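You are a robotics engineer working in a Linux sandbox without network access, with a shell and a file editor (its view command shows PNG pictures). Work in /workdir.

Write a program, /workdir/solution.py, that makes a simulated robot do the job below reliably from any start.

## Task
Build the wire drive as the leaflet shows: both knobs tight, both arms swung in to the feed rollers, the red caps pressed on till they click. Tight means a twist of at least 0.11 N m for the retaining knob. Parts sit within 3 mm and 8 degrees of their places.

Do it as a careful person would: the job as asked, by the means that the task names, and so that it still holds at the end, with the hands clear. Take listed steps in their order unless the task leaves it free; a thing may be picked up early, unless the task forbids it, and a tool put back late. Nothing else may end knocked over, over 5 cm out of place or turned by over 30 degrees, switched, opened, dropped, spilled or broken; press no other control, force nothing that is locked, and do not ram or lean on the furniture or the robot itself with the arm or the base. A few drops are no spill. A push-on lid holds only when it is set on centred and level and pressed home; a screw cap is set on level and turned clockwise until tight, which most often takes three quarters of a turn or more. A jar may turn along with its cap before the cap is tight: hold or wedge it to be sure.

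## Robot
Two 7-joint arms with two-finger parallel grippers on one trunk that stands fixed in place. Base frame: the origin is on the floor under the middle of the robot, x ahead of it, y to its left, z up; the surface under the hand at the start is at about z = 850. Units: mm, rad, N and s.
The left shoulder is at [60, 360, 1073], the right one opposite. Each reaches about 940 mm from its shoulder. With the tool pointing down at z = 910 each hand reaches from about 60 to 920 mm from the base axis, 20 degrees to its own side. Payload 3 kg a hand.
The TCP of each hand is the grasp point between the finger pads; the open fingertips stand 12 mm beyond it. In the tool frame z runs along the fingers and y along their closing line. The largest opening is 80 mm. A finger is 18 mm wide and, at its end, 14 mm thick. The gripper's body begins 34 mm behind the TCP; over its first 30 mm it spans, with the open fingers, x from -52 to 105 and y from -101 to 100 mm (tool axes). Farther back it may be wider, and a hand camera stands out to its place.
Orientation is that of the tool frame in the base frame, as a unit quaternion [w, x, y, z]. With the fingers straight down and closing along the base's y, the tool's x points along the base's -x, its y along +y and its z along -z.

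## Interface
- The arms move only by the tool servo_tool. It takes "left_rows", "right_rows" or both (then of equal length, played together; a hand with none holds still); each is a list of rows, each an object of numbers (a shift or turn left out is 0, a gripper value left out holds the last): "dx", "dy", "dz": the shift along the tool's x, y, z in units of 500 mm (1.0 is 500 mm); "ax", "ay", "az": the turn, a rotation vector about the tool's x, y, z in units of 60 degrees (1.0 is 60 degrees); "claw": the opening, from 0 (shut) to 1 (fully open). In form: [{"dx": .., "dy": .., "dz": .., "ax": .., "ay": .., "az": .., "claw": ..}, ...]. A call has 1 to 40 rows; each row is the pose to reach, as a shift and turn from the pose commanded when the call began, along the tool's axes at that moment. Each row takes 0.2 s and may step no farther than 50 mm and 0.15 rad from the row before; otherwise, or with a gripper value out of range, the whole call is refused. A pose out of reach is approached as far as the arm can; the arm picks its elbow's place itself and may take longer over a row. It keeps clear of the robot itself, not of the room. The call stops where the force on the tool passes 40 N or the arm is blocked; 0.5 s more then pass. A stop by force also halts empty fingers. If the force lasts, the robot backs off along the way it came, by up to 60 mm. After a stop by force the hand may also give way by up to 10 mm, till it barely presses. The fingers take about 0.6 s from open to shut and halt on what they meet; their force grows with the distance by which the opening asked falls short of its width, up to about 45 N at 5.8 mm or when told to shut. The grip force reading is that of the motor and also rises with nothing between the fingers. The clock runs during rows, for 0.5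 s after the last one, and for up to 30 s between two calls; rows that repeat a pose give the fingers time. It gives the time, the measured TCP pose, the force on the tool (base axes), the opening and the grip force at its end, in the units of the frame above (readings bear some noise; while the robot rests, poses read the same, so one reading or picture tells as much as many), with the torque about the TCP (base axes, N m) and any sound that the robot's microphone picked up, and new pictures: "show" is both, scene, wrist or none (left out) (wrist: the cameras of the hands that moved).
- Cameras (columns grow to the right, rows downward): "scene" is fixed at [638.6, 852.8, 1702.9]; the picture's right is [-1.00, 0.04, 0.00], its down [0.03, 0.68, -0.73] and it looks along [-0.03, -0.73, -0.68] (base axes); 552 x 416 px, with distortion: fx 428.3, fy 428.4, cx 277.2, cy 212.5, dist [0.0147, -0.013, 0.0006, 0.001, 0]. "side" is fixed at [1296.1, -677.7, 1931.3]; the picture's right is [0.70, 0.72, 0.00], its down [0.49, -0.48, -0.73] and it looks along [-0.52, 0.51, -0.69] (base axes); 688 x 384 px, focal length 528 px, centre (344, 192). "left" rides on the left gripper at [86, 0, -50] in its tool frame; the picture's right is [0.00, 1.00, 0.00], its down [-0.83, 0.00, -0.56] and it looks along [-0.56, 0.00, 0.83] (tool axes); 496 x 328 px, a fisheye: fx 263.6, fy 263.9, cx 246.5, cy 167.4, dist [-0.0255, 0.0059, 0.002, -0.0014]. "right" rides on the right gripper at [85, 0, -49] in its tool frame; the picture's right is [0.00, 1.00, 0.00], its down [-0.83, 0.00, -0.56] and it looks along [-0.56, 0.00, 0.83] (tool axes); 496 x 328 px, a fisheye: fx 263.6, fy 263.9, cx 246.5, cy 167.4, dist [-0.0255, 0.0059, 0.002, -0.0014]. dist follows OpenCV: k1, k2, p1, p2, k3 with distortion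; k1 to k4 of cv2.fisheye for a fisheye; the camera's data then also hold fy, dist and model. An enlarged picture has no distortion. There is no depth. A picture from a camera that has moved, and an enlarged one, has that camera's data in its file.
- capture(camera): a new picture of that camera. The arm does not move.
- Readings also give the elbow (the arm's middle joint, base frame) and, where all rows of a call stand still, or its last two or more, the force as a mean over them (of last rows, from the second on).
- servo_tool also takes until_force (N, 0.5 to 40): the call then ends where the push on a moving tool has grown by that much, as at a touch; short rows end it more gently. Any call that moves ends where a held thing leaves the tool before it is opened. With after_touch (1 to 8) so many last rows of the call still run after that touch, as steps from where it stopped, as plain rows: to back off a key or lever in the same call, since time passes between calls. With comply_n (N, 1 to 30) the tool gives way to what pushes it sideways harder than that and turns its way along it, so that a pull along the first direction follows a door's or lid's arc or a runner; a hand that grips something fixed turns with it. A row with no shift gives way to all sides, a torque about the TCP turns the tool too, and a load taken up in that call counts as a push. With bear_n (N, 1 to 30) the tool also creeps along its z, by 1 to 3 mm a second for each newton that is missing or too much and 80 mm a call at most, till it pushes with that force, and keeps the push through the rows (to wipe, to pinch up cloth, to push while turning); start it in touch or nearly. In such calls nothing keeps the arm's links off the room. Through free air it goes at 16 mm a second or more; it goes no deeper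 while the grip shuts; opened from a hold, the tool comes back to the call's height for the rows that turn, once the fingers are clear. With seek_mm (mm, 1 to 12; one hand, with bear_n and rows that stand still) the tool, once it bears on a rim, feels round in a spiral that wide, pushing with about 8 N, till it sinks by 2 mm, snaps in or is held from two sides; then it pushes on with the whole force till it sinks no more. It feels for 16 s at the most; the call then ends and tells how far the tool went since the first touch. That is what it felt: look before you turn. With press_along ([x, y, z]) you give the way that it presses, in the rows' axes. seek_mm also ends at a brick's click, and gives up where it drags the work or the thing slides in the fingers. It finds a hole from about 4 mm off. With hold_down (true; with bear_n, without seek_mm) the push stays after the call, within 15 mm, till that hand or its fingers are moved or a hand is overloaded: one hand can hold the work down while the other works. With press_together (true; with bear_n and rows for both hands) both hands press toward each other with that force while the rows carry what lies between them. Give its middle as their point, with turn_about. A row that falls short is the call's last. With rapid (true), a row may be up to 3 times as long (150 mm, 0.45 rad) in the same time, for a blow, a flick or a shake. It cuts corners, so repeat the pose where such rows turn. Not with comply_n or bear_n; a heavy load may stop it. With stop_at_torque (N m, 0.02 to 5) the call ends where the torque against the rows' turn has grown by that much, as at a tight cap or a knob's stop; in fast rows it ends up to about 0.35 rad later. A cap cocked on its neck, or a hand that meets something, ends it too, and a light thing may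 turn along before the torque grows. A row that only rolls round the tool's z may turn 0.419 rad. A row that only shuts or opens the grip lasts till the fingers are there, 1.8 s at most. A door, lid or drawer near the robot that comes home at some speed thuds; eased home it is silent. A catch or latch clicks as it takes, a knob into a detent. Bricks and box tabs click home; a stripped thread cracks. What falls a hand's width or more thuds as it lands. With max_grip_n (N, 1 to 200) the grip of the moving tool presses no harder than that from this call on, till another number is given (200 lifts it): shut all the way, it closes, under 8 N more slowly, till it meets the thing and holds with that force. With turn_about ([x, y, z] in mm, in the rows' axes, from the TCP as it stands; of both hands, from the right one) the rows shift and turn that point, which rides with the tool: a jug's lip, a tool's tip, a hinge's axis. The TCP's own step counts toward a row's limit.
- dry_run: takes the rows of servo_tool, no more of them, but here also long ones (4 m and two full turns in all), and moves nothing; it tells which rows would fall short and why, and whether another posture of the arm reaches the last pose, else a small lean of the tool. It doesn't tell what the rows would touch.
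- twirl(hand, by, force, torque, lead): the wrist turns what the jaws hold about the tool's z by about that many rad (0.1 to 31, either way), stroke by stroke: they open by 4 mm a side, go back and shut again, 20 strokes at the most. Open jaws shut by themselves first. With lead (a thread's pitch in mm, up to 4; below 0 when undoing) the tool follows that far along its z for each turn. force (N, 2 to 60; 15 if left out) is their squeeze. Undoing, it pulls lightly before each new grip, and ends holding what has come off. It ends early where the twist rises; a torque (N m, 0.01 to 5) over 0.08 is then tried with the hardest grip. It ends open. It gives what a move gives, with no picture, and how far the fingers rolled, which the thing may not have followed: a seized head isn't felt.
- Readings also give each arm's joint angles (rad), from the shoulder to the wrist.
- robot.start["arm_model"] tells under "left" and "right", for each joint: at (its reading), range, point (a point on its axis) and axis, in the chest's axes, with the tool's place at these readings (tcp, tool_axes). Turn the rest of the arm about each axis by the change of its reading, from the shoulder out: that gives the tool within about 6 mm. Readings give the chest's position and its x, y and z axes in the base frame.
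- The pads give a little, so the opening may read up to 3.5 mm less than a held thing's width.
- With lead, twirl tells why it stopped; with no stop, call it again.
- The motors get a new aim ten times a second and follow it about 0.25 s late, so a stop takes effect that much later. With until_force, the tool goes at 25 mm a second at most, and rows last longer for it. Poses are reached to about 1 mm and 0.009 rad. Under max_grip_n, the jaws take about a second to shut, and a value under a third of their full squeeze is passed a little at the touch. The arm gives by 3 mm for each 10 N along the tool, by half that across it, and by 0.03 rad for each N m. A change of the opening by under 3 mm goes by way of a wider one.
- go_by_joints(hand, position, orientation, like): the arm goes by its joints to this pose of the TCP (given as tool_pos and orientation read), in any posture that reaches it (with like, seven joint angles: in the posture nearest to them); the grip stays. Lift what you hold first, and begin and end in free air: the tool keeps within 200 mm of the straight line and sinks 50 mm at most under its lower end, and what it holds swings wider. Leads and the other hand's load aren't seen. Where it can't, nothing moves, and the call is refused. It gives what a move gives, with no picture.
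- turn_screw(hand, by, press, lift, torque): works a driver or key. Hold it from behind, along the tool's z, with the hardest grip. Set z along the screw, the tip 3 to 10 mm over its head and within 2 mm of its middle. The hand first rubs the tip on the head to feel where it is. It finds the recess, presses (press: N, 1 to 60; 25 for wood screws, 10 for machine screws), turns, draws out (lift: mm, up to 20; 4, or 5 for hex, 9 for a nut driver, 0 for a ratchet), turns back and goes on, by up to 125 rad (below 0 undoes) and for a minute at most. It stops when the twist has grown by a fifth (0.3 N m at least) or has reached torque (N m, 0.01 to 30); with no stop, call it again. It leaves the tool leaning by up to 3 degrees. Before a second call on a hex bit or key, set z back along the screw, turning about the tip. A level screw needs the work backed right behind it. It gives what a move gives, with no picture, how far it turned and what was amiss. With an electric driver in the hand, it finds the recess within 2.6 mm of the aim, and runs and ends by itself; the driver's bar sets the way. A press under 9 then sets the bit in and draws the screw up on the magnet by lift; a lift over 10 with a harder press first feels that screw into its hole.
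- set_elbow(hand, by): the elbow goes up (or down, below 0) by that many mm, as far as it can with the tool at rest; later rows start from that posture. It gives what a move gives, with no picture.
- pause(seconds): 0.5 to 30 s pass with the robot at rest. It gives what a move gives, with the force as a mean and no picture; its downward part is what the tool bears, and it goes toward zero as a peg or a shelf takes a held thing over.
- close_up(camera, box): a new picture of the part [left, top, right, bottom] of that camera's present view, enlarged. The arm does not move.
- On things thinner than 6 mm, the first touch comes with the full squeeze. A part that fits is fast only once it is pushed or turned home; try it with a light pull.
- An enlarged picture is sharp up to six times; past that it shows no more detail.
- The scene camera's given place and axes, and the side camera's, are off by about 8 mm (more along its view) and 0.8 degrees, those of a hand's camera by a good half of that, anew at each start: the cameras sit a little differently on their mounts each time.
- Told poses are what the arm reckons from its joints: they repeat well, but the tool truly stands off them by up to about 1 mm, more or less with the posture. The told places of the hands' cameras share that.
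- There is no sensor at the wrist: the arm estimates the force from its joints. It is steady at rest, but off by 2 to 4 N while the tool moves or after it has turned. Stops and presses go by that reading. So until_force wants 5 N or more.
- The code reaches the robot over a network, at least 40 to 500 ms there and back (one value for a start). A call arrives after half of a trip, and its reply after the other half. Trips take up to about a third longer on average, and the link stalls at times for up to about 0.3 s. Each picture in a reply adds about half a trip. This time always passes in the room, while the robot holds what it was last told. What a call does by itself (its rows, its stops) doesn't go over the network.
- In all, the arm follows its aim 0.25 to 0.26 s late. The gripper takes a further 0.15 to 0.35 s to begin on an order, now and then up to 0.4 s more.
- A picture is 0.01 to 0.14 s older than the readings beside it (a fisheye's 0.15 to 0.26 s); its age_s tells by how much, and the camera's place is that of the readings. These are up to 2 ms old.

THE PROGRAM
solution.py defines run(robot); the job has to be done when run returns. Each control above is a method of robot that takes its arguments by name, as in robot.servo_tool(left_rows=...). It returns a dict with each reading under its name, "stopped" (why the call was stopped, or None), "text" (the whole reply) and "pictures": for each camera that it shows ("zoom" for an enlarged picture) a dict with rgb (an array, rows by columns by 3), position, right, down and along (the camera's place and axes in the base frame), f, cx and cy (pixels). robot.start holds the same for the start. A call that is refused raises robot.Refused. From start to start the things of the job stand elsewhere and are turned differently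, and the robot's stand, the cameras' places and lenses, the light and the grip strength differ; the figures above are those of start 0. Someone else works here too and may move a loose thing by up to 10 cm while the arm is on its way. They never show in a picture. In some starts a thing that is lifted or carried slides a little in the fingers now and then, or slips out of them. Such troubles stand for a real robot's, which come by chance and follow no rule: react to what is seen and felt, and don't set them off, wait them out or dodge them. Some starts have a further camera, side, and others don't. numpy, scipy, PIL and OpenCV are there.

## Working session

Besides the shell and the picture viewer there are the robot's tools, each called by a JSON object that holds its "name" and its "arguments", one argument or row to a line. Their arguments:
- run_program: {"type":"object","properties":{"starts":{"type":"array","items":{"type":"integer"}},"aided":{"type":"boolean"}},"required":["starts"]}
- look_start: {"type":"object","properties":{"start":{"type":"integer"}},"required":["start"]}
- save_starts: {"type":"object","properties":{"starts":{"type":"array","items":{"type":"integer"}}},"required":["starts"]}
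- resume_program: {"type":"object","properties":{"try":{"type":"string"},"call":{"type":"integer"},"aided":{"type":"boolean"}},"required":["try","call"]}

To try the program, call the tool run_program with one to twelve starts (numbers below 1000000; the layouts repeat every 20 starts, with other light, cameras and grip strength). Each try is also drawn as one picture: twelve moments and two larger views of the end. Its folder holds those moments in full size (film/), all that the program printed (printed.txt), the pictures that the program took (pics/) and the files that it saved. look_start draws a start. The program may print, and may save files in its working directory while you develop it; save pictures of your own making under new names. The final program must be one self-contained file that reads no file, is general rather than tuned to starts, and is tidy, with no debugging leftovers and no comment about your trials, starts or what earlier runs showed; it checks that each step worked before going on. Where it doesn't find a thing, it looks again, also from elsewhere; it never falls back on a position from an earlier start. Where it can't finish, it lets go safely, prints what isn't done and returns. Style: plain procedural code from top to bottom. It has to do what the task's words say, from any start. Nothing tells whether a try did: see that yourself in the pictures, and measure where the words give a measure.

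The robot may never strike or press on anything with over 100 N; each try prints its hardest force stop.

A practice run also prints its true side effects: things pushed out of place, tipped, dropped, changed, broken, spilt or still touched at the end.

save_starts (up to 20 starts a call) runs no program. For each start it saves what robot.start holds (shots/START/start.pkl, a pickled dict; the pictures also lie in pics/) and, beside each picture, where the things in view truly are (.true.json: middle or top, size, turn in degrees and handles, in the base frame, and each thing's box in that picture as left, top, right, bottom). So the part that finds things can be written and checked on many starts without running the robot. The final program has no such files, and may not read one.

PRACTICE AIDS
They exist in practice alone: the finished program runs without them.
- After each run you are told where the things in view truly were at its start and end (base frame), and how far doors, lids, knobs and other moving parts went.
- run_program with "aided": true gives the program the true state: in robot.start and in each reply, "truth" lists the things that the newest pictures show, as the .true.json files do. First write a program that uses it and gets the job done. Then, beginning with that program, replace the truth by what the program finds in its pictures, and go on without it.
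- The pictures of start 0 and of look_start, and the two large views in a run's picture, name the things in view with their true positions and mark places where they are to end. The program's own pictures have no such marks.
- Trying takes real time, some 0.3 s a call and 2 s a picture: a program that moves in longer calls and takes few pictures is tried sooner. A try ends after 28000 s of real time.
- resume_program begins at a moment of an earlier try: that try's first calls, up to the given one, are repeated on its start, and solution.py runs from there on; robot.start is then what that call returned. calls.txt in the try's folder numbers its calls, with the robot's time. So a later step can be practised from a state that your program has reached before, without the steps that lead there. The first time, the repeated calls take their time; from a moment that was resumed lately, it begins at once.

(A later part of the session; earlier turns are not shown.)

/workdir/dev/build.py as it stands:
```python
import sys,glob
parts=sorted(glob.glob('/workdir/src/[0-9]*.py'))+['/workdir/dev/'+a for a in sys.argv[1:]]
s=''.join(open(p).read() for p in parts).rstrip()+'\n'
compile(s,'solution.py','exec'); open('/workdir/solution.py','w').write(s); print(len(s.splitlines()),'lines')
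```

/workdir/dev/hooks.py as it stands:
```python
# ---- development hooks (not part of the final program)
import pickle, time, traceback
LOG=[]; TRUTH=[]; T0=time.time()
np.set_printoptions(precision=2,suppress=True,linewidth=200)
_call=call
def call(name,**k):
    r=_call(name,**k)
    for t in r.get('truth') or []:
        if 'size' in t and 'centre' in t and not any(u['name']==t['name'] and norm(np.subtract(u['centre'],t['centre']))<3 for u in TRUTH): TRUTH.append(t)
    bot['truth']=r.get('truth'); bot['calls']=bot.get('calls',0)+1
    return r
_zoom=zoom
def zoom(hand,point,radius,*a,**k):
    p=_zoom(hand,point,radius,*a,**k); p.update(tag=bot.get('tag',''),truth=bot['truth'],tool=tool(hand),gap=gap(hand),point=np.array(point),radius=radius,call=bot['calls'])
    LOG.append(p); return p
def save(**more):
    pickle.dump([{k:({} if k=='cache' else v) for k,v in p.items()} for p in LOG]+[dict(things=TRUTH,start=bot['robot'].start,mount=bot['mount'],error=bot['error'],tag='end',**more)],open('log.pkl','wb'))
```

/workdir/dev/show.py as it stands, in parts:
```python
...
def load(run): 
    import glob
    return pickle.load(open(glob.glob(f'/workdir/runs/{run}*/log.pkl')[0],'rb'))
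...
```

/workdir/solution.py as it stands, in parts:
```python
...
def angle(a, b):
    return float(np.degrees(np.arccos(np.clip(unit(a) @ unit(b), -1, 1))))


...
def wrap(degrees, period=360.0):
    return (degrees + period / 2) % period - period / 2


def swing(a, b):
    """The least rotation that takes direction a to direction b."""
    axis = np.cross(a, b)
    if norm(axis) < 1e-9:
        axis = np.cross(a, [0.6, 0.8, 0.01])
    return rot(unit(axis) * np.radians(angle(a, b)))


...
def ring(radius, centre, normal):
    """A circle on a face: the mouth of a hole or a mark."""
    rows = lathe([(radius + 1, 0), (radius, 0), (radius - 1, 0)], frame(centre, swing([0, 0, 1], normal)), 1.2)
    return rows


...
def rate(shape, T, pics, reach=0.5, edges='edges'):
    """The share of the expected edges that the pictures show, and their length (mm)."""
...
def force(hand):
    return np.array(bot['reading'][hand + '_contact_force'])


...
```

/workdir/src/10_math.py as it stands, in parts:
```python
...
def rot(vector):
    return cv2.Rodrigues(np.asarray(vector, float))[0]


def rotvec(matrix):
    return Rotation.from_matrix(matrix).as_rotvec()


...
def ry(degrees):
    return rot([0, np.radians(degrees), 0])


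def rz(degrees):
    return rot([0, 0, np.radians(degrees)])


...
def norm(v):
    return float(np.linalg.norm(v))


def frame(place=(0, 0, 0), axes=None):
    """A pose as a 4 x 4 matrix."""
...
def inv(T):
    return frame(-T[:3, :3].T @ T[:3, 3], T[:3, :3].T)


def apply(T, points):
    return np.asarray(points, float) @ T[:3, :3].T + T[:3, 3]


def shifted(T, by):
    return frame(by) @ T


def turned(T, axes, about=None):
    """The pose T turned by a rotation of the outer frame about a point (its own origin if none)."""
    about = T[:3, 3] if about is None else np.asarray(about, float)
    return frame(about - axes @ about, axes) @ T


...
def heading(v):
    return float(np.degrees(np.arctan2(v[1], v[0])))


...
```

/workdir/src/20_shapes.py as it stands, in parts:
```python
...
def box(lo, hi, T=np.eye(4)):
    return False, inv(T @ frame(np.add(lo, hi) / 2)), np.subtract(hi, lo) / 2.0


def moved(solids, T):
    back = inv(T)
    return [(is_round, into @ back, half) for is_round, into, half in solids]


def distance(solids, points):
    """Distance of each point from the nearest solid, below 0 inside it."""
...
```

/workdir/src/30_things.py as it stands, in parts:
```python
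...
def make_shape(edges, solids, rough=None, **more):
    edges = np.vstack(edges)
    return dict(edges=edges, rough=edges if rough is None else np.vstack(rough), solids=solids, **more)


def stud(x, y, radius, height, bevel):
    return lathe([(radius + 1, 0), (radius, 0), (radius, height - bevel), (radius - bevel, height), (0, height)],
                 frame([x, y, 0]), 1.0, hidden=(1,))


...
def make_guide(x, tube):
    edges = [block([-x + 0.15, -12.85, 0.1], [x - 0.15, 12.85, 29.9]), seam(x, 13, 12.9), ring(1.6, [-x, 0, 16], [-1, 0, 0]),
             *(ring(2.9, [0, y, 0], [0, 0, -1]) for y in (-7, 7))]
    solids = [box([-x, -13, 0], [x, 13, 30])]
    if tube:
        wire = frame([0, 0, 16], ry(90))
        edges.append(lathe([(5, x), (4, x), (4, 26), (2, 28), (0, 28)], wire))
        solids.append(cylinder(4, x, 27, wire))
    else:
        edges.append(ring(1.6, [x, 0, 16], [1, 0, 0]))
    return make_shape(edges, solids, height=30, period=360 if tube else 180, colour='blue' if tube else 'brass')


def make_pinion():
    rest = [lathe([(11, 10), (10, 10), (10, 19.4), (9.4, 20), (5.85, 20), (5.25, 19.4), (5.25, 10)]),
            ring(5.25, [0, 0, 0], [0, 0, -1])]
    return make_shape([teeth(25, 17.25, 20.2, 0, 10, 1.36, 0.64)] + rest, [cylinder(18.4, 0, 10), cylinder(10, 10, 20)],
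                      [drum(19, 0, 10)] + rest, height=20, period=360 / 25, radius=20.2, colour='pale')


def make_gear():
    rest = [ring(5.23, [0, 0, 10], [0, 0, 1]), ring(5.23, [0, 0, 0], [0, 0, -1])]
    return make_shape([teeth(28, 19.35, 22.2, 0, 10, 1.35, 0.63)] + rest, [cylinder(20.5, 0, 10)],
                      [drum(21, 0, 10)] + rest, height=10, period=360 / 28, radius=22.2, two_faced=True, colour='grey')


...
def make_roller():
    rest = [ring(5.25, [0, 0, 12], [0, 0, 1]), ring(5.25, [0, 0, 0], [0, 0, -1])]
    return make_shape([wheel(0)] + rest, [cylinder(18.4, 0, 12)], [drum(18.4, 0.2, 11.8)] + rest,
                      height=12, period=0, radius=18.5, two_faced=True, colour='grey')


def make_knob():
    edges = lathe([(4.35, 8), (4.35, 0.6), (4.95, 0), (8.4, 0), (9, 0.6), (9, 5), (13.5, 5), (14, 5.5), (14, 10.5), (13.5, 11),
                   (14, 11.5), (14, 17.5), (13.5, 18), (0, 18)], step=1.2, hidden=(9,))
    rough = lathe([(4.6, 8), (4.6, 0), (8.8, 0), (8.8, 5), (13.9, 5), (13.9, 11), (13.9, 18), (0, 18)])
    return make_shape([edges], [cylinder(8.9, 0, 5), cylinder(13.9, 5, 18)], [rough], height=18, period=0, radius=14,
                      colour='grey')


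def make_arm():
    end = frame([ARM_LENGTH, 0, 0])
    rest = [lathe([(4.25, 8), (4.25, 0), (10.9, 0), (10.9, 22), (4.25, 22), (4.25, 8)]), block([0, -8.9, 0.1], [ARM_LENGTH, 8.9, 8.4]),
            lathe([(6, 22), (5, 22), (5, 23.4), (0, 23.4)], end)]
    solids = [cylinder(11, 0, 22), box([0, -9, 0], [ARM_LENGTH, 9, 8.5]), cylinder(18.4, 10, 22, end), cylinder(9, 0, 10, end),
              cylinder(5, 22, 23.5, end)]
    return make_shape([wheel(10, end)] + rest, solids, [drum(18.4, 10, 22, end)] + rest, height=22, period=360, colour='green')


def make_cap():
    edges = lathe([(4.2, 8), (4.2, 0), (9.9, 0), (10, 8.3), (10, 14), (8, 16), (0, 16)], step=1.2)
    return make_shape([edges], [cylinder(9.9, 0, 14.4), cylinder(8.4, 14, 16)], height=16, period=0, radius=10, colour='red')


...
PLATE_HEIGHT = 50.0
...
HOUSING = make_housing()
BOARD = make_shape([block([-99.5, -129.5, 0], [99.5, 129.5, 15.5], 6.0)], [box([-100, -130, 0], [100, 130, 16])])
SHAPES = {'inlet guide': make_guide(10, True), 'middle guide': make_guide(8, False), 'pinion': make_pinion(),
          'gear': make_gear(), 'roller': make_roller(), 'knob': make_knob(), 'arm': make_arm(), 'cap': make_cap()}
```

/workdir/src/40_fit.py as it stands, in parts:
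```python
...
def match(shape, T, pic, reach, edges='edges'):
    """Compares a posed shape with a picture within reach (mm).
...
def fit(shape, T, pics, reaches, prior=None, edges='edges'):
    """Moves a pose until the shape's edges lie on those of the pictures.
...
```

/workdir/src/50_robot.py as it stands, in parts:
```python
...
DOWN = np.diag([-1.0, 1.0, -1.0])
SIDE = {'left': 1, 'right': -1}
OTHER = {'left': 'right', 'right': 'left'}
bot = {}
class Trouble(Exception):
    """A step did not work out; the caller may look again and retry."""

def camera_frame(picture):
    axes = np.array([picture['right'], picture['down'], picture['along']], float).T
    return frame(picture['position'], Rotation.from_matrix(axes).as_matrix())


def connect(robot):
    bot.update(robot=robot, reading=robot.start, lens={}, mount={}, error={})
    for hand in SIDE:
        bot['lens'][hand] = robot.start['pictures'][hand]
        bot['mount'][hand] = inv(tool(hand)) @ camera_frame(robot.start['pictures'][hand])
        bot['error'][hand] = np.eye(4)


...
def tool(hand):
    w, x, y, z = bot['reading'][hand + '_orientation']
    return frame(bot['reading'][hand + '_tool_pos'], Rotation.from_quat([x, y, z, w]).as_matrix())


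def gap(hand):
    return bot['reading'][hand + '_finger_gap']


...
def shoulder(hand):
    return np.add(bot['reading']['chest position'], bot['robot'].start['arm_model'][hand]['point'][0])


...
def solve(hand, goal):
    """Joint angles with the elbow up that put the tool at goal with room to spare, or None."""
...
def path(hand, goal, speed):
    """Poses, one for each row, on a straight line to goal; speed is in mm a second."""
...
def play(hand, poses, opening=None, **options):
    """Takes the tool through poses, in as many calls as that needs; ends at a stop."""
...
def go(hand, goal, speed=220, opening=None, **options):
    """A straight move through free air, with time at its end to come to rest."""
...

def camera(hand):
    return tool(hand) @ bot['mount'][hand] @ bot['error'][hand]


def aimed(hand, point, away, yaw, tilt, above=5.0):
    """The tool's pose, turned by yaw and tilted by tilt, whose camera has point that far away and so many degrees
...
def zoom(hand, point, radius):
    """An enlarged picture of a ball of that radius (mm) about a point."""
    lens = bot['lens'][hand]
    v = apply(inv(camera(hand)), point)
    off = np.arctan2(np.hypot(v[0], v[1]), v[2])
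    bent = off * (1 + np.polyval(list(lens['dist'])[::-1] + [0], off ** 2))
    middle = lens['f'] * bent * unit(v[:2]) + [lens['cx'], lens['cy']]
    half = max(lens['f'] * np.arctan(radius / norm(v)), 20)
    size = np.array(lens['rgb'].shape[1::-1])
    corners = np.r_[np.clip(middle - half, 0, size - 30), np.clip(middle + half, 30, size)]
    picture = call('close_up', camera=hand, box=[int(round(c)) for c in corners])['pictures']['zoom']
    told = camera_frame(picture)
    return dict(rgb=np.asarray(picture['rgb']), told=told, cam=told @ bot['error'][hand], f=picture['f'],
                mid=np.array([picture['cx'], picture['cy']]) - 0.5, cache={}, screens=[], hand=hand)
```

View /workdir/m.png

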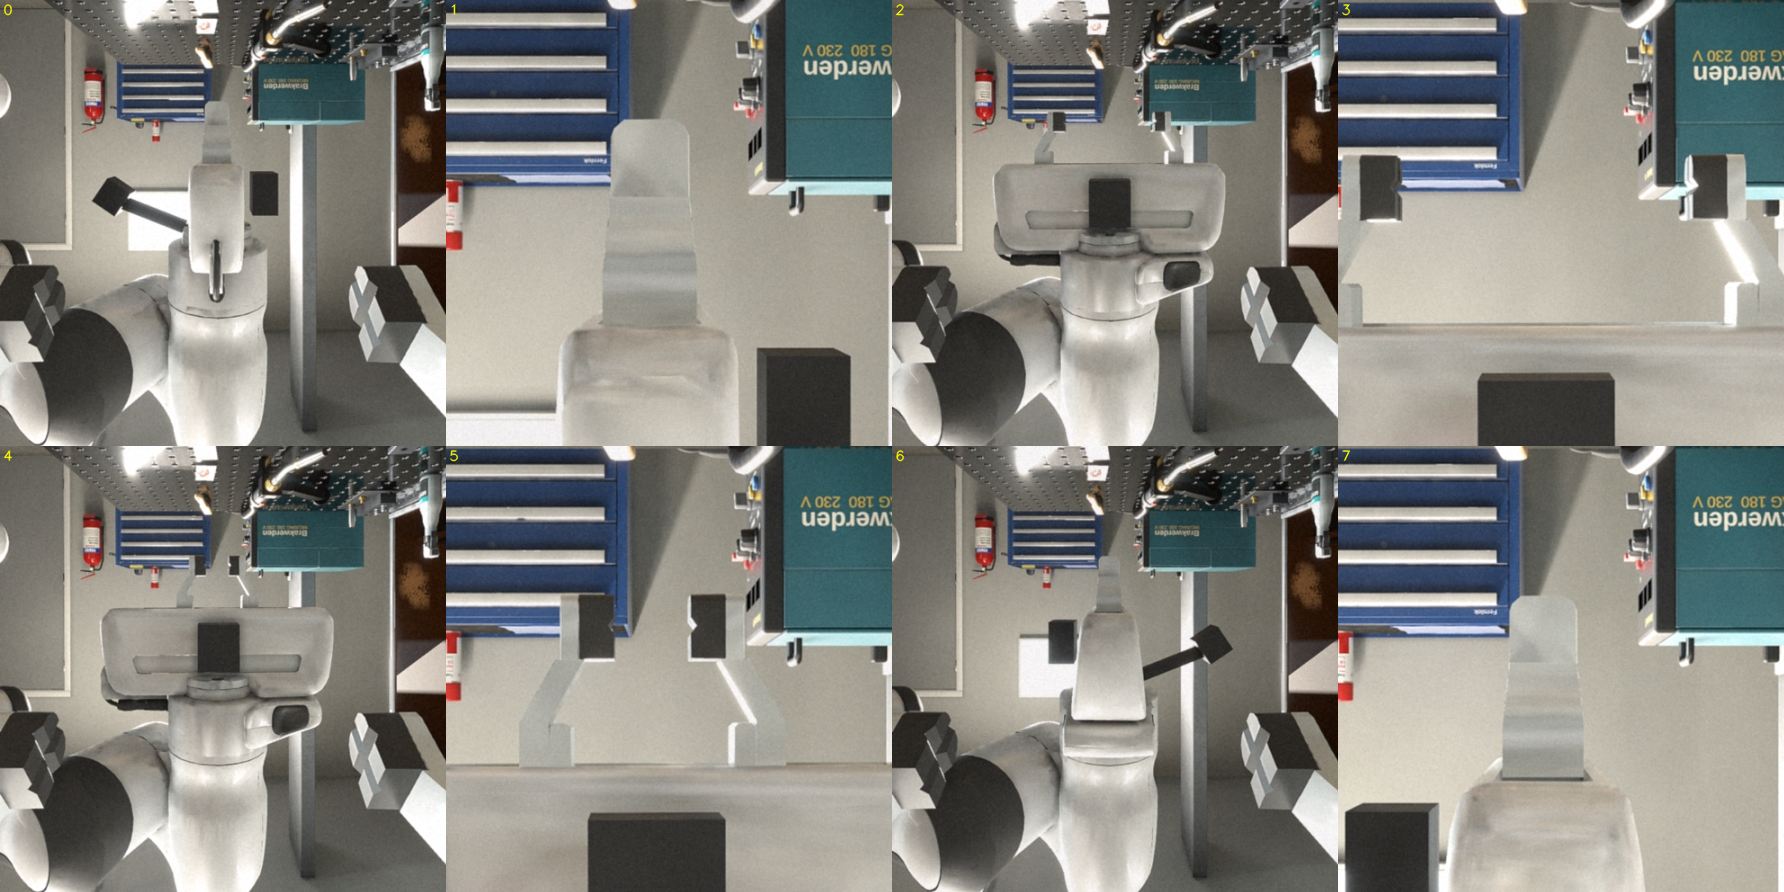

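```bash
cd /workdir && python - <<'E'
import re
s=open('src/50_robot.py').read()
s=s.replace('''def camera(hand):
    return tool(hand) @ bot['mount'][hand] @ bot['error'][hand]
''','''def settle(hand, goal, speed=60):
    """A short move that is corrected until the tool reads as wanted."""
    for _ in range(3):
        go(hand, goal, speed)
        if norm(tool(hand)[:3, 3] - goal[:3, 3]) < 0.25:
            break


def feel(hand, goal, push, **options):
    """A slow straight move that ends at a touch; tells whether it did."""
    return bool(play(hand, path(hand, goal, options.pop('speed', 18)), until_force=push, **options)['stopped'])


def grip(hand, opening, rows=2, **options):
    return play(hand, [tool(hand)] * rows, opening, **options)


def camera(hand):
    return tool(hand) @ bot['mount'][hand]
''')
s=s.replace('''    told = camera_frame(picture)
    return dict(rgb=np.asarray(picture['rgb']), told=told, cam=told @ bot['error'][hand], f=picture['f'],
                mid=np.array([picture['cx'], picture['cy']]) - 0.5, cache={}, screens=[], hand=hand)
''','''    return dict(rgb=np.asarray(picture['rgb']), tool=tool(hand), cam=camera(hand), f=picture['f'], cache={},
                mid=np.array([picture['cx'], picture['cy']]) - 0.5, screens=moved(finger_solids(gap(hand)), tool(hand)))
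''')
s=s.replace("lens={}, mount={}, error={})","lens={}, mount={})").replace("        bot['error'][hand] = np.eye(4)\n","")
s=s.replace('''def camera_frame(picture):
    axes = np.array([picture['right'], picture['down'], picture['along']], float).T
    return frame(picture['position'], Rotation.from_matrix(axes).as_matrix())


''','')
s=s.replace('''        bot['lens'][hand] = robot.start['pictures'][hand]
        bot['mount'][hand] = inv(tool(hand)) @ camera_frame(robot.start['pictures'][hand])
''','''        lens = bot['lens'][hand] = robot.start['pictures'][hand]
        axes = Rotation.from_matrix(np.array([lens['right'], lens['down'], lens['along']], float).T).as_matrix()
        bot['mount'][hand] = inv(tool(hand)) @ frame(lens['position'], axes)
''')
open('src/50_robot.py','w').write(s)
s=open('dev/hooks.py').read()
s=s.replace("tool=tool(hand),","hand=hand,").replace("error=bot['error'],","world=world,")
open('dev/hooks.py','w').write(s)
E
cat > src/55_room.py <<'E'
# ---------------------------------------------------------------- the hand's shape and the room around it

TIP = 12.0
world = dict(housing=None, boards=[], loose=[], fitted=[])


def finger_solids(opening):
    solids = []
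    for T in (frame([0, opening / 2, 0]), frame([0, -opening / 2, 0], rz(180))):
        solids += [box([-9, 0, -6], [9, 14.5, TIP], T), box([-10, 9, -16], [10, 21, -6], T), box([-10.5, 11, -34], [10.5, 26.5, -16], T)]
    return solids


def skin(lo, hi, step):
    """Points all over the faces of a box."""
    grid = np.stack(np.meshgrid(*(np.linspace(a, b, int(np.ceil((b - a) / step)) + 1) for a, b in zip(lo, hi))), -1).reshape(-1, 3)
    return grid[((grid == lo) | (grid == hi)).any(1)]


FINGER = np.vstack([skin([-9, 0, -6], [9, 14.5, TIP], 3.7), skin([-10, 9, -15], [10, 20.5, -11], 5),
                    skin([-10.5, 12, -32], [10.5, 26.5, -22], 5.3)])
BODY = np.vstack([skin([-22, -101, -50], [22, 101, -34], 12), skin([-31, -102, -100], [31, 102, -75], 35),
                  skin([-52, -18, -77], [-29, 18, -41], 12), skin([-45, -45, -200], [45, 45, -107], 45),
                  apply(frame([89, 0, -64], ry(-34)), skin([-13, -13, -13], [13, 13, 13], 13)), [[65, 0, -70], [45, 0, -80]]])


def finger_points(opening):
    one = FINGER + [0, opening / 2, 0]
    return np.vstack([one, one * [1, -1, 1]])


def table_level():
    return world['housing'][2, 3] - PLATE_HEIGHT


def solids_of(part):
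    return moved(SHAPES[part['kind']]['solids'], part['T'])


def obstacles(without=None):
    """All that the hand must keep off: table, housing, boards, parts, and the tackle round the working area."""
    on_table = shifted(world['housing'], [0, 0, -PLATE_HEIGHT])
    solids = [box([-900, -1500, -99], [900, 1500, 0], on_table), box([222, -1500, 0], [900, 1500, 45], on_table),
              box([245, -220, 0], [900, -40, 100], on_table), box([-900, 472, 0], [900, 1500, 22], on_table),
              box([-900, 555, 0], [900, 1500, 130], on_table)] + moved(HOUSING['solids'], world['housing'])
    for T in world['boards']:
        solids += moved(BOARD['solids'], T)
    for part in world['loose'] + world['fitted']:
        if part is not without:
            solids += solids_of(part)
    return solids


def near(solids, point, reach):
    return [solid for solid in solids if distance([solid], np.array([point]))[0] < reach]


def room_for(T, opening, solids):
    """How much room (mm) the hand has at a pose; its body asks for 4 mm more than its fingers do."""
    return min(distance(solids, apply(T, finger_points(opening))).min(), distance(solids, apply(T, BODY)).min() - 4)


def backed(T, by):
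    """The pose T drawn back along the tool."""
    return T @ frame([0, 0, -by])


def travel(hand, goal, opening=None):
    """Goes up, across above everything on the table, and down to goal."""
    start = tool(hand)
    droop = max(-(BODY @ T[2, :3]).min() for T in (start, goal))
    level = world['housing'][2, 3] + 85 + max(droop + 10, 0)
    ends = [frame([*T[:2, 3], max(T[2, 3], level)], T[:3, :3]) for T in (start, goal)]
    if norm(goal[:2, 3] - start[:2, 3]) > 8 or norm(rotvec(goal[:3, :3] @ start[:3, :3].T)) > 0.15:
        if ends[0][2, 3] > start[2, 3] + 3:
            go(hand, ends[0], 120)
        if ends[1][2, 3] > goal[2, 3] + 3:
            go(hand, ends[1], opening=opening)
    go(hand, goal, opening=opening)


def park(hand):
    """Takes a hand out of the other's way, back into its easy posture."""
    home = frame([400, 390 * SIDE[hand], 1200], DOWN)
    if norm(tool(hand)[:3, 3] - home[:3, 3]) > 20:
        if tool(hand)[2, 3] < 1080:
            go(hand, shifted(tool(hand), [0, 0, 60]), 120)
        go(hand, home)
E
cat > src/60_calibrate.py <<'E'
# ---------------------------------------------------------------- the hand cameras' true mounts

def bearing(hand, point):
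    return heading(np.asarray(point)[:2] - shoulder(hand)[:2])


def solve_mount(hand, pics, plate_level=None):
    """Finds the mount and the housing's place with which all pictures of the housing agree."""
    told, start = bot['mount'][hand], world['housing']

    def unpack(x):
        return told @ frame(x[:3], rot(x[3:6])), turned(shifted(start, x[6:9]), rot([0, 0, x[9]]))

    def misses(x, seen):
        mount, housing = unpack(x)
        rows = [w * (((apply(inv(T @ mount) @ housing, on_housing) - in_camera) * across).sum(1) - miss)
                for T, on_housing, in_camera, across, miss, w in seen]
        return np.concatenate(rows + [0.01 * x[:3], x[3:6], [0 if plate_level is None else 2 * (housing[2, 3] - plate_level)]])

    x = np.zeros(10)
    for reaches, edges in ([14, 12, 10, 8, 6, 4, 3, 2], 'rough'), ([4, 3, 2, 1.5], 'rough'), ([1.5, 1, 0.7], 'edges'), ([1, 0.7], 'edges'):
        mount, housing = unpack(x)
        seen = []
        for pic in pics:
            pic['cam'] = pic['tool'] @ mount
            T = fit(HOUSING, housing, [pic], reaches, edges=edges)
            points, across, miss, good, weight = match(HOUSING, T, pic, reaches[-1], edges)
            seen.append((pic['tool'], apply(inv(T), points), apply(inv(pic['cam']), points), across @ pic['cam'][:3, :3], miss,
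                         np.sqrt(good * weight / max(good @ weight, 1))))
        best = least_squares(misses, x, x_scale=[1, 1, 1, 0.005, 0.005, 0.005, 1, 1, 1, 0.005], args=(seen,))
        x = best.x
    if np.sqrt(2 * best.cost / len(pics)) > 0.6:
        raise Trouble(f'the pictures of the {hand} hand do not agree')
    bot['mount'][hand], world['housing'] = unpack(x)


def calibrate(hand):
    """Looks at the housing from all round and touches its plate."""
    park(OTHER[hand])
    middle, pics = world['housing'][:3, 3], []
    ahead = bearing(hand, middle)
    for yaw, tilt, lean in (90, 5, 0), (90, 5, 25), (0, 8, 0), (-90, 5, 25), (-180, 5, 0), (-180, 34, 0):
        view = turned(aimed(hand, middle, 235, ahead + yaw, tilt), rz(ahead) @ ry(-lean) @ rz(-ahead), middle)
        if solve(hand, view) is not None:
            go(hand, view, opening=80)
            pics.append(zoom(hand, middle, 140))
    solve_mount(hand, pics)
    spot = frame(apply(world['housing'], [-48, 75 * SIDE[hand], TIP]), rz(ahead - 90) @ DOWN)
    travel(hand, shifted(spot, [0, 0, 45]), 0)
    go(hand, shifted(spot, [0, 0, 8]), 60)
    if not feel(hand, shifted(spot, [0, 0, -7]), 5, speed=8):
        raise Trouble('the plate was not felt')
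    level = tool(hand)[2, 3] - TIP
    go(hand, shifted(spot, [0, 0, 90]), 120, 80)
    solve_mount(hand, pics, level)
E
cat > dev/t_phys.py <<'E'
_solve_mount=solve_mount
def solve_mount(hand,pics,level=None):
    m=bot['mount'][hand]; _solve_mount(hand,pics,level); d=inv(m)@bot['mount'][hand]
    print(hand,'level',level,'H',world['housing'][:3,3],heading(world['housing'][:3,0]),d[:3,3],np.degrees(rotvec(d[:3,:3])))
NAMES={'inlet wire guide':'inlet guide','middle wire guide':'middle guide','drive pinion':'pinion','gear wheel':'gear','feed roller':'roller','retaining knob':'knob','pressure arm':'arm','pivot cap':'cap'}
def truth_part(t):
    k=NAMES[t['name']]; R=rz(t['yaw']); c=np.array([{'inlet guide':9,'arm':29.5}.get(k,0),0,t['size'][2]/2])
    return dict(kind=k,T=frame(np.array(t['centre'])-R@c,R))
def run(robot):
    connect(robot)
    try:
        park('right')
        go('left',aimed('left',[610,15,900],380,0,12)); bot['tag']='first'; zoom('left',[610,15,900],230)
        H=[t for t in TRUTH if 'housing' in t['name']][0]['centre']; world['housing']=frame([H[0]-13,H[1]+7,900.])
        bot['tag']='H'
        for h in SIDE: calibrate(h)
        park('right')
        print(bot['calls'],bot['reading']['text'])
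    except Exception: traceback.print_exc()
    save()
E
python dev/build.py hooks.py t_phys.py
```

```text
797 lines
```

{"name": "run_program", "arguments": {
  "starts": [0,17],
  "aided": true
}}

```text
start 0: the program ran to its end; ended at 96 s after 43 calls; force stops 0; side effects: none; picture: runs/008_start0/film.png
truly, at the start (base frame, mm): middle wire guide middle [648.0, -311.0, 881.0], turned 83.0 degrees; inlet wire guide middle [422.0, 250.0, 865.0], turned 157.0 degrees; drive pinion middle [433.0, 137.0, 860.0], turned 95.0 degrees; gear wheel middle [477.0, 354.0, 871.0], turned 130.0 degrees; feed roller middle [435.0, 61.0, 856.0], turned 95.0 degrees; pressure arm middle [667.0, 326.0, 878.0], turned -78.0 degrees; gear wheel middle [576.0, 380.0, 871.0], turned 1.0 degrees; feed roller middle [526.0, -231.0, 872.0], turned 90.0 degrees; pressure arm middle [431.0, -98.0, 862.0], turned 49.0 degrees; retaining knob middle [607.0, -180.0, 859.0], turned 76.0 degrees; pivot cap middle [509.0, 222.0, 874.0], turned 52.0 degrees; retaining knob middle [625.0, -259.0, 875.0], turned -58.0 degrees; pivot cap middle [615.0, -140.0, 858.0], turned 93.0 degrees; roller board middle [575.0, -295.0, 858.0], turned -90.0 degrees; gear board middle [575.0, 315.0, 858.0], turned -90.0 degrees; wire drive housing middle [575.0, 10.0, 890.0], turned -90.0 degrees
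truly, at the end (base frame, mm): middle wire guide middle [648.0, -311.0, 881.0], turned 83.0 degrees; inlet wire guide middle [422.0, 250.0, 865.0], turned 157.0 degrees; drive pinion middle [433.0, 137.0, 860.0], turned 95.0 degrees; gear wheel middle [477.0, 354.0, 871.0], turned 130.0 degrees; feed roller middle [435.0, 61.0, 856.0], turned 95.0 degrees; pressure arm middle [667.0, 326.0, 878.0], turned -78.0 degrees; gear wheel middle [576.0, 380.0, 871.0], turned 1.0 degrees; feed roller middle [526.0, -231.0, 872.0], turned 90.0 degrees; pressure arm middle [470.0, -141.0, 862.0], turned 29.0 degrees; retaining knob middle [607.0, -180.0, 859.0], turned 76.0 degrees; pivot cap middle [509.0, 222.0, 874.0], turned 52.0 degrees; retaining knob middle [625.0, -259.0, 875.0], turned -58.0 degrees; pivot cap middle [615.0, -140.0, 858.0], turned 93.0 degrees; emergency stop knob middle [340.0, 634.0, 932.0], slid to 0.0 (shut 0.0, open 7.0); gear board middle [575.0, 315.0, 858.0], turned -90.0 degrees; roller board middle [575.0, -295.0, 858.0], turned -90.0 degrees
truly, parts that move: emergency stop knob slides from 0 (shut) to 7 (open) mm: 0 at the start, 0 to 0 on the way, 0 at the end
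left level None H [562.    17.09 899.45] -0.732317357801792 [ 3.56  0.94 -0.05] [ 0.35 -0.04  0.46]
left level 900.5 H [561.85  17.17 900.48] -0.5749503653497359 [-0.11  0.09 -1.02] [-0.05  0.06 -0.17]
right level None H [562.26  17.13 899.06] 0.0965229227996319 [ -3.36   0.8  -12.89] [ 0.45  0.25 -0.01]
right level 900.3 H [562.08  16.96 900.26] 0.0007350813359526197 [ 0.48  0.45 -1.11] [-0.   -0.1   0.08]
43 time_s: 95.5
left_tool_pos: [400.0, 390.4, 1199.0]
left_orientation: [-0.001, 0.003, 1.0, -0.002]
left_contact_force: [-3.7, 0.8, -3.1]
left_moment: [-0.26, -0.11, 0.34]
left_finger_gap: 79.7
left_gripper_force: 0.1
left_joint angles: [-0.298, -0.7, 0.15, 2.377, 0.099, 1.461, -0.199]
left_elbow: [-71.0, 307.1, 1367.1]
right_tool_pos: [402.0, -390.8, 1199.7]
right_orientation: [-0.002, -0.001, 1.0, 0.003]
right_contact_force: [0.9, -3.6, -2.3]
right_moment: [0.38, 0.24, -0.1]
right_finger_gap: 79.7
right_gripper_force: 0.1
right_joint angles: [0.202, -0.702, -0.213, 2.368, -0.133, 1.468, 0.051]
right_elbow: [-75.9, -406.1, 1366.1]
right joints allow a turn about the tool's z of: [3.316, -4.712]
chest position: [0.1, 0.1, 1073.2]
chest axes: [[1.0, -0.0001, -0.0001], [0.0001, 1.0, -0.0001], [0.0001, 0.0001, 1.0]]

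start 17: the program ran to its end; ended at 89 s after 43 calls; force stops 0; side effects: none; picture: runs/008_start17/film.png
truly, at the start (base frame, mm): middle wire guide middle [556.0, -197.0, 881.0], turned -5.0 degrees; inlet wire guide middle [527.0, 302.0, 881.0], turned -4.0 degrees; drive pinion middle [448.0, 238.0, 876.0], turned -121.0 degrees; gear wheel middle [586.0, 405.0, 871.0], turned -32.0 degrees; feed roller middle [589.0, -345.0, 872.0], turned 38.0 degrees; pressure arm middle [656.0, 333.0, 878.0], turned 4.0 degrees; gear wheel middle [458.0, 167.0, 855.0], turned 94.0 degrees; feed roller middle [654.0, -173.0, 856.0], turned 1.0 degrees; pressure arm middle [486.0, -382.0, 878.0], turned -155.0 degrees; retaining knob middle [670.0, -276.0, 875.0], turned -135.0 degrees; pivot cap middle [617.0, 193.0, 858.0], turned 160.0 degrees; retaining knob middle [457.0, -24.0, 859.0], turned 75.0 degrees; pivot cap middle [614.0, -255.0, 874.0], turned -101.0 degrees; roller board middle [575.0, -295.0, 858.0], turned -90.0 degrees; gear board middle [575.0, 315.0, 858.0], turned -90.0 degrees; steel test strip middle [530.0, -540.0, 853.0], turned -87.0 degrees
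truly, at the end (base frame, mm): middle wire guide middle [556.0, -197.0, 881.0], turned -5.0 degrees; inlet wire guide middle [527.0, 302.0, 881.0], turned -4.0 degrees; drive pinion middle [448.0, 238.0, 876.0], turned -121.0 degrees; gear wheel middle [586.0, 405.0, 871.0], turned -32.0 degrees; feed roller middle [589.0, -345.0, 872.0], turned 38.0 degrees; pressure arm middle [656.0, 333.0, 878.0], turned 4.0 degrees; gear wheel middle [458.0, 167.0, 855.0], turned 94.0 degrees; feed roller middle [654.0, -173.0, 856.0], turned 1.0 degrees; pressure arm middle [486.0, -382.0, 878.0], turned -155.0 degrees; retaining knob middle [670.0, -276.0, 875.0], turned -135.0 degrees; pivot cap middle [617.0, 193.0, 858.0], turned 160.0 degrees; retaining knob middle [457.0, -24.0, 859.0], turned 75.0 degrees; pivot cap middle [614.0, -255.0, 874.0], turned -101.0 degrees; emergency stop knob middle [340.0, 634.0, 932.0], slid to 0.0 (shut 0.0, open 7.0); gear board middle [575.0, 315.0, 858.0], turned -90.0 degrees; roller board middle [575.0, -295.0, 858.0], turned -90.0 degrees
truly, parts that move: emergency stop knob slides from 0 (shut) to 7 (open) mm: 0 at the start, 0 to 0 on the way, 0 at the end
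left level None H [562.01  17.04 899.68] -0.4463652664353673 [-5.06 -2.45 -2.23] [0.46 0.3  0.36]
left level 900.4 H [561.85  17.08 900.38] -0.3657819636781757 [-0.15  0.1  -0.7 ] [-0.03  0.04 -0.08]
right level None H [561.55  17.05 898.54] 0.13962264046955147 [ 1.84  1.02 -0.99] [ 0.1  -0.22  0.47]
right level 900.1 H [561.38  16.93 900.07] 0.02706927356641061 [ 0.41  0.34 -1.54] [-0.04 -0.1   0.11]
43 time_s: 88.9
left_tool_pos: [400.4, 389.4, 1200.9]
left_orientation: [-0.001, 0.0, 1.0, 0.001]
left_contact_force: [2.5, 0.1, 0.9]
left_moment: [0.08, 0.39, -0.2]
left_finger_gap: 80.1
left_gripper_force: 0.2
left_joint angles: [-0.269, -0.695, 0.133, 2.37, 0.084, 1.463, -0.175]
left_elbow: [-71.9, 311.9, 1368.1]
right_tool_pos: [399.8, -391.2, 1198.6]
right_orientation: [-0.002, 0.0, 1.0, 0.002]
right_contact_force: [-0.7, -1.1, 1.0]
right_moment: [0.16, 0.02, 0.05]
right_finger_gap: 79.8
right_gripper_force: 0.1
right_joint angles: [0.19, -0.705, -0.204, 2.375, -0.129, 1.466, 0.047]
right_elbow: [-78.0, -403.8, 1366.1]
right joints allow a turn about the tool's z of: [3.316, -4.712]
chest position: [-0.2, -0.1, 1073.0]
chest axes: [[1.0, -0.0001, 0.0], [0.0001, 1.0, 0.0], [0.0, 0.0, 1.0]]
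```

```bash
cd /workdir && python - <<'E'
s=open('src/30_things.py').read()
s=s.replace('''def stud(x, y''','''def hold(width, z0, z1, aim, broad=0.0, T=np.eye(4)):
    """A place for the pads: they close along y of T, that far apart, on a patch from z0 to z1, aimed at a height."""
    return dict(T=T, width=width, aim=aim, patch=np.array([[x, 0, z] for x in np.linspace(-broad, broad, 9 if broad else 1)
                                                           for z in np.arange(z0, z1 + 0.1, 0.5)]))


def stud(x, y''')
s=s.replace('''    if tube:
        wire''','''    holds = [hold(26, 0, 30, 19, x)]
    if tube:
        holds.append(hold(38, 11, 21, 16, 4, frame([9, 0, 0], rz(90))))
        wire''')
s=s.replace('''    else:
        edges.append(ring(1.6, [x, 0, 16], [1, 0, 0]))
    return make_shape(edges, solids, height=30,''','''    else:
        holds.append(hold(16, 0, 30, 19, 13, frame(axes=rz(90))))
        edges.append(ring(1.6, [x, 0, 16], [1, 0, 0]))
    return make_shape(edges, solids, holds=holds, tips=14, height=30,''')
s=s.replace("rest, height=20, period=360 / 25,","rest, holds=[hold(20, 10, 20, 15), hold(37, 0, 10, 5)], tips=11.2,\n                      height=20, period=360 / 25,")
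s=s.replace("rest, height=10, period=360 / 28,","rest, holds=[hold(41, 0, 10, 5)], tips=1.8,\n                      height=10, period=360 / 28,")
s=s.replace("                      height=12, period=0,","                      holds=[hold(37, 0, 12, 6)], tips=2.2, height=12, period=0,")
s=s.replace("[rough], height=18, period=0, radius=14,\n                      colour","[rough], holds=[hold(28, 5, 18, 11.5)],\n                      tips=9.5, height=18, period=0, radius=14, colour")
s=s.replace("+ rest, height=22, period=360,","+ rest, holds=[hold(22, 0, 22, 12)], tips=4,\n                      height=22, period=360,")
s=s.replace("14, 16)], height=16,","14, 16)], holds=[hold(20, 0, 14, 8)], tips=3,\n                      height=16,")
open('src/30_things.py','w').write(s)
E
cat > src/70_grasp.py <<'E'
# ---------------------------------------------------------------- picking up

def is_round(kind):
    return SHAPES[kind]['period'] < 90


def lowest(solids, T):
    """The height of the lowest point of solids at pose T."""
    levels = []
    for is_round, into, half in solids:
        row = (T @ inv(into))[2]
        levels.append(row[3] - abs(row[2]) * half[2] - (norm(row[:2]) * half[0] if is_round else np.abs(row[:2]) @ half[:2]))
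    return min(levels)


def measure_held(hand, part, expected):
    """The pose of the held part in the tool's frame, from the hand's own camera."""
    shape, here = SHAPES[part['kind']], tool(hand)
    T = here @ expected
    span = apply(T, shape['edges'][:, :3])
    middle = (span.min(0) + span.max(0)) / 2
    pic = zoom(hand, middle, np.linalg.norm(span - middle, axis=1).max() + 4)
    axes = np.kron(np.eye(2), here[:3, :3])
    prior = T, axes @ np.diag([0.1, 0.3, 0.1, 2000, 50, 20]) @ axes.T
    T = fit(shape, T, [pic], [4, 3, 2, 1.5, 1], prior, 'rough')
    T = fit(shape, T, [pic], [1, 0.7, 0.5, 0.4, 0.3], prior)
    return inv(here) @ T, rate(shape, T, [pic], 0.35)[0]


def pick(hand, part, G, width):
    goal = part['T'] @ G
    travel(hand, backed(goal, 35), min(width + 14, 80))
    go(hand, backed(goal, 12), 80)
    feel(hand, goal, 8, speed=25)
    grip(hand, 0)
    if abs(gap(hand) - width + 1.5) > 3.5:
        raise Trouble(f'the {part["kind"]} is not in the fingers')
    go(hand, shifted(tool(hand), [0, 0, 45]), 90)
E
cat > dev/t_phys2.py <<'E'
NAMES={'inlet wire guide':'inlet guide','middle wire guide':'middle guide','drive pinion':'pinion','gear wheel':'gear','feed roller':'roller','retaining knob':'knob','pressure arm':'arm','pivot cap':'cap'}
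def truth_part(t):
    k=NAMES[t['name']]; R=rz(t['yaw']); c=np.array([{'inlet guide':9,'arm':29.5}.get(k,0),0,t['size'][2]/2])
    return dict(kind=k,T=frame(np.array(t['centre'])-R@c,R))
def seen(kind,p):
    c=[truth_part(t) for t in bot['truth'] if NAMES.get(t['name'])==kind]
    return min(c,key=lambda q:norm(q['T'][:3,3]-p))
def show(T): return f"{T[:3,3]} rv {np.degrees(rotvec(T[:3,:3]))}"
def say(r,h): print('   ',r['stopped'],'|',tool(h)[:3,3],force(h),r[h+'_moment'],gap(h),r[h+'_gripper_force'],[l for l in r['text'].split('\n') if not l.startswith(('left','right','chest','time'))])
def fetch(h,kind,p,yaws):
    park(OTHER[h]); p=np.array(p,float); bot['tag']=kind
    az=bearing(h,p)
    travel(h,aimed(h,p,190,az,15),80); zoom(h,p,120); part=seen(kind,p); p=part['T'][:3,3]
    pics=[]
    for y in (0,-90):
        go(h,aimed(h,p,190,az+y,15)); pics.append(zoom(h,p,75 if kind=='arm' else 40))
    part=seen(kind,p); sh=SHAPES[kind]
    T=fit(sh,part['T'],pics,[4,3,2,1.5,1],edges='rough'); T=fit(sh,T,pics,[1,.7,.5,.5])
    print(kind,'truth',part['T'][:3,3],'fit',T[:3,3],angle(T[:3,2],[0,0,1]),rate(sh,T,pics))
    part['T']=frame(T[:3,3],swing(T[:3,2],[0,0,1])@T[:3,:3])
    sol=obstacles()+[s for t in bot['truth'] if t['name'] in NAMES for q in [truth_part(t)] if norm(q['T'][:3,3]-p)>8 for s in solids_of(q)]
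    w=sh['holds'][0]['width']; best=[]
    for y in yaws:
        G=frame([0,0,sh['tips']+TIP],rz(y)@DOWN); g=part['T']@G
        if solve(h,g) is not None: best.append((min(room_for(g,w+14,sol),1.5)+.001*room_for(backed(g,8),w+14,sol),y,G))
    _,y,G=max(best,key=lambda b:b[0])
    pick(h,part,G,w); P,r=measure_held(h,part,inv(G)); print('  gap',gap(h),'held',show(G@P),r)
    return part,P
def put(h,part,P,site,top,yaws):
    kind=part['kind']; sh=SHAPES[kind]; sol=obstacles(); best=[]
    for y in yaws:
        g=world['housing']@site@frame(axes=rz(y))@inv(P)
        if solve(h,g) is not None: best.append((min(room_for(g,gap(h)+7,sol),1.2)-.001*abs(wrap(heading(-g[:3,0])-bearing(h,g[:3,3])+45)),y))
    site=site@frame(axes=rz(max(best)[1])); up=top-site[2,3]
    travel(h,shifted(world['housing']@site@inv(P),[0,0,up+30]))
    P2,r=measure_held(h,part,P); print('  again',show(inv(P)@P2),r); P=P2
    pic=zoom(h,apply(world['housing'],site[:3,3]+[0,0,up]),75); pic['screens']+=solids_of(dict(kind=kind,T=tool(h)@P))+[s for q in world['fitted'] for s in solids_of(q)]
    H=fit(HOUSING,world['housing'],[pic],[2,1.5,1,.7,.5,.5],(world['housing'],np.diag([1,1,4,1e5,1e5,1e4])))
    print('  site moved',(H@site)[:3,3]-(world['housing']@site)[:3,3],rate(HOUSING,H,[pic]))
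    goal=frame((H@site)[:3,3],(world['housing']@site)[:3,:3])@inv(P)
    settle(h,shifted(goal,[0,0,up+3]))
    r=play(h,path(h,shifted(goal,[0,0,-3]),18),until_force=7); say(r,h); print('  short',tool(h)[:3,3]-goal[:3,3])
    world['fitted'].append(dict(kind=kind,T=world['housing']@site)); return goal
def off(h):
    say(grip(h,gap(h)+9),h); go(h,shifted(tool(h),[0,0,50]),100); zoom(h,world['fitted'][-1]['T'][:3,3],50)
ALL=range(0,360,15)
def run(robot):
    restore(robot)
    try:
        world['boards']=[frame([575,315,850]),frame([575,-295,850])]
        for h,kind,p,gy,site,top,py in [('left','inlet guide',[422,250,865],(0,180),frame([0,88,0],rz(-90)),12,[0]),
             ('right','middle guide',[648,-311,880],(0,180),frame([0,0,0],rz(-90)),12,[0,180]),
             ('left','pinion',[433,137,860],ALL,frame([-35.9,0,0]),18,ALL),
             ('left','gear',[477,354,871],ALL,frame([-19,36,0]),30.5,ALL),('left','gear',[576,380,871],ALL,frame([-19,-36,0]),30.5,ALL),
             ('right','roller',[435,61,856],ALL,frame([-19,36,10]),30.5,ALL),('right','roller',[526,-231,872],ALL,frame([-19,-36,10]),30.5,ALL),
             ('right','knob',[607,-180,859],ALL,frame([-19,-36,22]),30.5,ALL)]:
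            part,P=fetch(h,kind,p,gy); put(h,part,P,site,top,py)
            if kind!='knob': off(h)
        print(bot['calls'])
    except Exception: traceback.print_exc()
    save()
E
cat >> dev/hooks.py <<'E'
def restore(robot):
    import base64
    S=pickle.loads(base64.b64decode(STATE)); first=robot.start
    robot.start=dict(S['start'],**{k:v for k,v in first.items() if k not in('pictures',)})
    bot.update(robot=robot,reading=first if 'left_tool_pos' in first else S['reading'],lens=S['start']['pictures'],mount=S['mount'],calls=S['calls'],truth=None); world.update(S['world'])
E
sed -i "s/world=world,/world=world,calls=bot['calls'],reading={k:v for k,v in bot['reading'].items() if k!='pictures'},/" dev/hooks.py
cat > dev/build.py <<'E'
import sys,glob,pickle,base64,numpy as np
args=[a for a in sys.argv[1:] if not a.startswith('@')]
parts=sorted(glob.glob('/workdir/src/[0-9]*.py'))+['/workdir/dev/'+a for a in args]
s=''.join(open(p).read() for p in parts).rstrip()+'\n'
for a in sys.argv[1:]:
    if a.startswith('@'):
        S=pickle.load(open(f'/workdir/runs/{a[1:]}/log.pkl','rb'))[-1]; S.setdefault('calls',43); S.pop('things')
        S['start']={'arm_model':S['start']['arm_model'],'pictures':{h:dict(S['start']['pictures'][h],rgb=np.zeros((328,496,0))) for h in('left','right')}}
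        s+=f"STATE={base64.b64encode(pickle.dumps(S))!r}\n"; print('calls',S['calls'])
compile(s,'solution.py','exec'); open('/workdir/solution.py','w').write(s); print(len(s.splitlines()),'lines')
E
python dev/build.py hooks.py t_phys2.py @008_start0; tail -4 runs/008_start0/calls.txt | cut -c1-200
```

```text
calls 43
895 lines
40 88.1 s servo_tool
41 90.2 s servo_tool
42 92.5 s servo_tool
43 95.5 s servo_tool
```

{"name": "resume_program", "arguments": {
  "try": "008_start0",
  "call": 43,
  "aided": true
}}

```text
start 0: the program ran to its end; ended at 449 s after 217 calls; force stops 0; side effects: drive knob0 is still touched; picture: runs/009_start0/film.png
truly, at the start (base frame, mm): middle wire guide middle [648.0, -311.0, 881.0], turned 83.0 degrees; inlet wire guide middle [422.0, 250.0, 865.0], turned 157.0 degrees; drive pinion middle [433.0, 137.0, 860.0], turned 95.0 degrees; gear wheel middle [477.0, 354.0, 871.0], turned 130.0 degrees; feed roller middle [435.0, 61.0, 856.0], turned 95.0 degrees; pressure arm middle [667.0, 326.0, 878.0], turned -78.0 degrees; gear wheel middle [576.0, 380.0, 871.0], turned 1.0 degrees; feed roller middle [526.0, -231.0, 872.0], turned 90.0 degrees; pressure arm middle [431.0, -98.0, 862.0], turned 49.0 degrees; retaining knob middle [607.0, -180.0, 859.0], turned 76.0 degrees; pivot cap middle [509.0, 222.0, 874.0], turned 52.0 degrees; retaining knob middle [625.0, -259.0, 875.0], turned -58.0 degrees; pivot cap middle [615.0, -140.0, 858.0], turned 93.0 degrees; roller board middle [575.0, -295.0, 858.0], turned -90.0 degrees; gear board middle [575.0, 315.0, 858.0], turned -90.0 degrees; wire drive housing middle [575.0, 10.0, 890.0], turned -90.0 degrees
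truly, at the end (base frame, mm): middle wire guide middle [561.0, 17.0, 915.0], turned 89.0 degrees; inlet wire guide middle [561.0, 96.0, 915.0], turned -91.0 degrees; drive pinion middle [525.0, 17.0, 910.0], turned -73.0 degrees; gear wheel middle [542.0, 53.0, 905.0], turned -119.0 degrees; feed roller middle [543.0, 53.0, 916.0], turned 28.0 degrees; pressure arm middle [667.0, 326.0, 878.0], turned -78.0 degrees; gear wheel middle [542.0, -19.0, 905.0], turned -63.0 degrees; feed roller middle [543.0, -19.0, 916.0], turned -28.0 degrees; pressure arm middle [470.0, -141.0, 862.0], turned 29.0 degrees; retaining knob middle [548.0, -24.0, 937.0], turned -51.0 degrees; pivot cap middle [509.0, 222.0, 874.0], turned 52.0 degrees; retaining knob middle [625.0, -259.0, 875.0], turned -58.0 degrees; pivot cap middle [615.0, -140.0, 858.0], turned 93.0 degrees; wire drive housing middle [574.0, 10.0, 890.0], turned -90.0 degrees; knurled fixture pin middle [800.0, 0.0, 859.0], turned -19.0 degrees; flat fixture stop middle [800.0, 28.0, 856.0], turned -90.0 degrees
truly, parts that move: emergency stop knob slides from 0 (shut) to 7 (open) mm: 0 at the start, 0 to 0 on the way, 0 at the end
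0.3  -0.84] rv [-0.1  -0.36  1.49] 0.914251602997711
  again [-0.02  0.02 -0.  ] rv [0.05 0.01 0.47] 0.8186131716660932
  site moved [-0.63 -0.32  0.31] (0.6834178850297097, 654.6293172463727)
    stopped in row 10 (right hand): the force on the tool changed by as much as was asked; the commanded pose now lies on the row's line, as far along as the tool got | [543.3  52.2 925.4] [ 1.4 -0.1  0.4] [0.03, 0.16, -0.06] 36.2 44.8 ["stopped in row 10 (right hand): the force on the tool changed by as much as was asked; the commanded pose now lies on the row's line, as far along as the tool got"]
  short [ 0.37 -0.34 -0.22]
    None | [543.3  52.2 925.3] [ 1.4 -0.2  0.7] [0.03, 0.12, -0.04] 45.4 0.0 []
roller truth [ 526. -231.  866.] fit [ 525.97 -230.86  866.91] 3.907426582269786 (0.596878773126309, 680.9580986230523)
  gap 36.2 held [ 0.83 -0.24 -0.45] rv [ 0.56  0.05 -0.86] 0.7854245274453139
  again [ 0.04  0.03 -0.03] rv [ 0.07  0.   -0.13] 0.8031514259319902
  site moved [-0.48 -0.27 -0.18] (0.7574882710802172, 353.0092931141361)
    stopped in row 9 (right hand): the force on the tool changed by as much as was asked; the commanded pose now lies on the row's line, as far along as the tool got | [542.5 -18.4 925.1] [-2.8 -1.4  0.1] [0.08, -0.17, -0.01] 36.2 44.7 ["stopped in row 9 (right hand): the force on the tool changed by as much as was asked; the commanded pose now lies on the row's line, as far along as the tool got"]
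  short [-0.22 -0.05  0.34]
    None | [542.6 -18.4 925.1] [-2.5 -1.6  0.1] [0.11, -0.13, -0.06] 45.4 0.1 []
knob truth [ 607. -180.  850.] fit [ 607.57 -180.21  851.38] 2.206619393289392 (0.5305965198076771, 490.56632235192353)
  gap 25.9 held [-3.89 -1.7   3.72] rv [-0.65  3.05 -0.05] 0.3034671856607168
  again [-3.9  -0.71  1.94] rv [  3.42 -10.94   5.86] 0.2544444463103986
  site moved [-0.85  0.17  0.61] (0.5528683894113272, 438.0214414820233)
Traceback (most recent call last):
  File "solution.py", line 890, in run
    part,P=fetch(h,kind,p,gy); put(h,part,P,site,top,py)
                               ~~~^^^^^^^^^^^^^^^^^^^^^^
  File "solution.py", line 874, in put
    settle(h,shifted(goal,[0,0,up+3]))
    ~~~~~~^^^^^^^^^^^^^^^^^^^^^^^^^^^^
  File "solution.py", line 589, in settle
    go(hand, goal, speed)
    ~~^^^^^^^^^^^^^^^^^^^
  File "solution.py", line 582, in go
    raise Trouble(f'the {hand} hand did not get there: {reply["stopped"] or "it fell short"}')
<run_path>.Trouble: the right hand did not get there: it fell short
```

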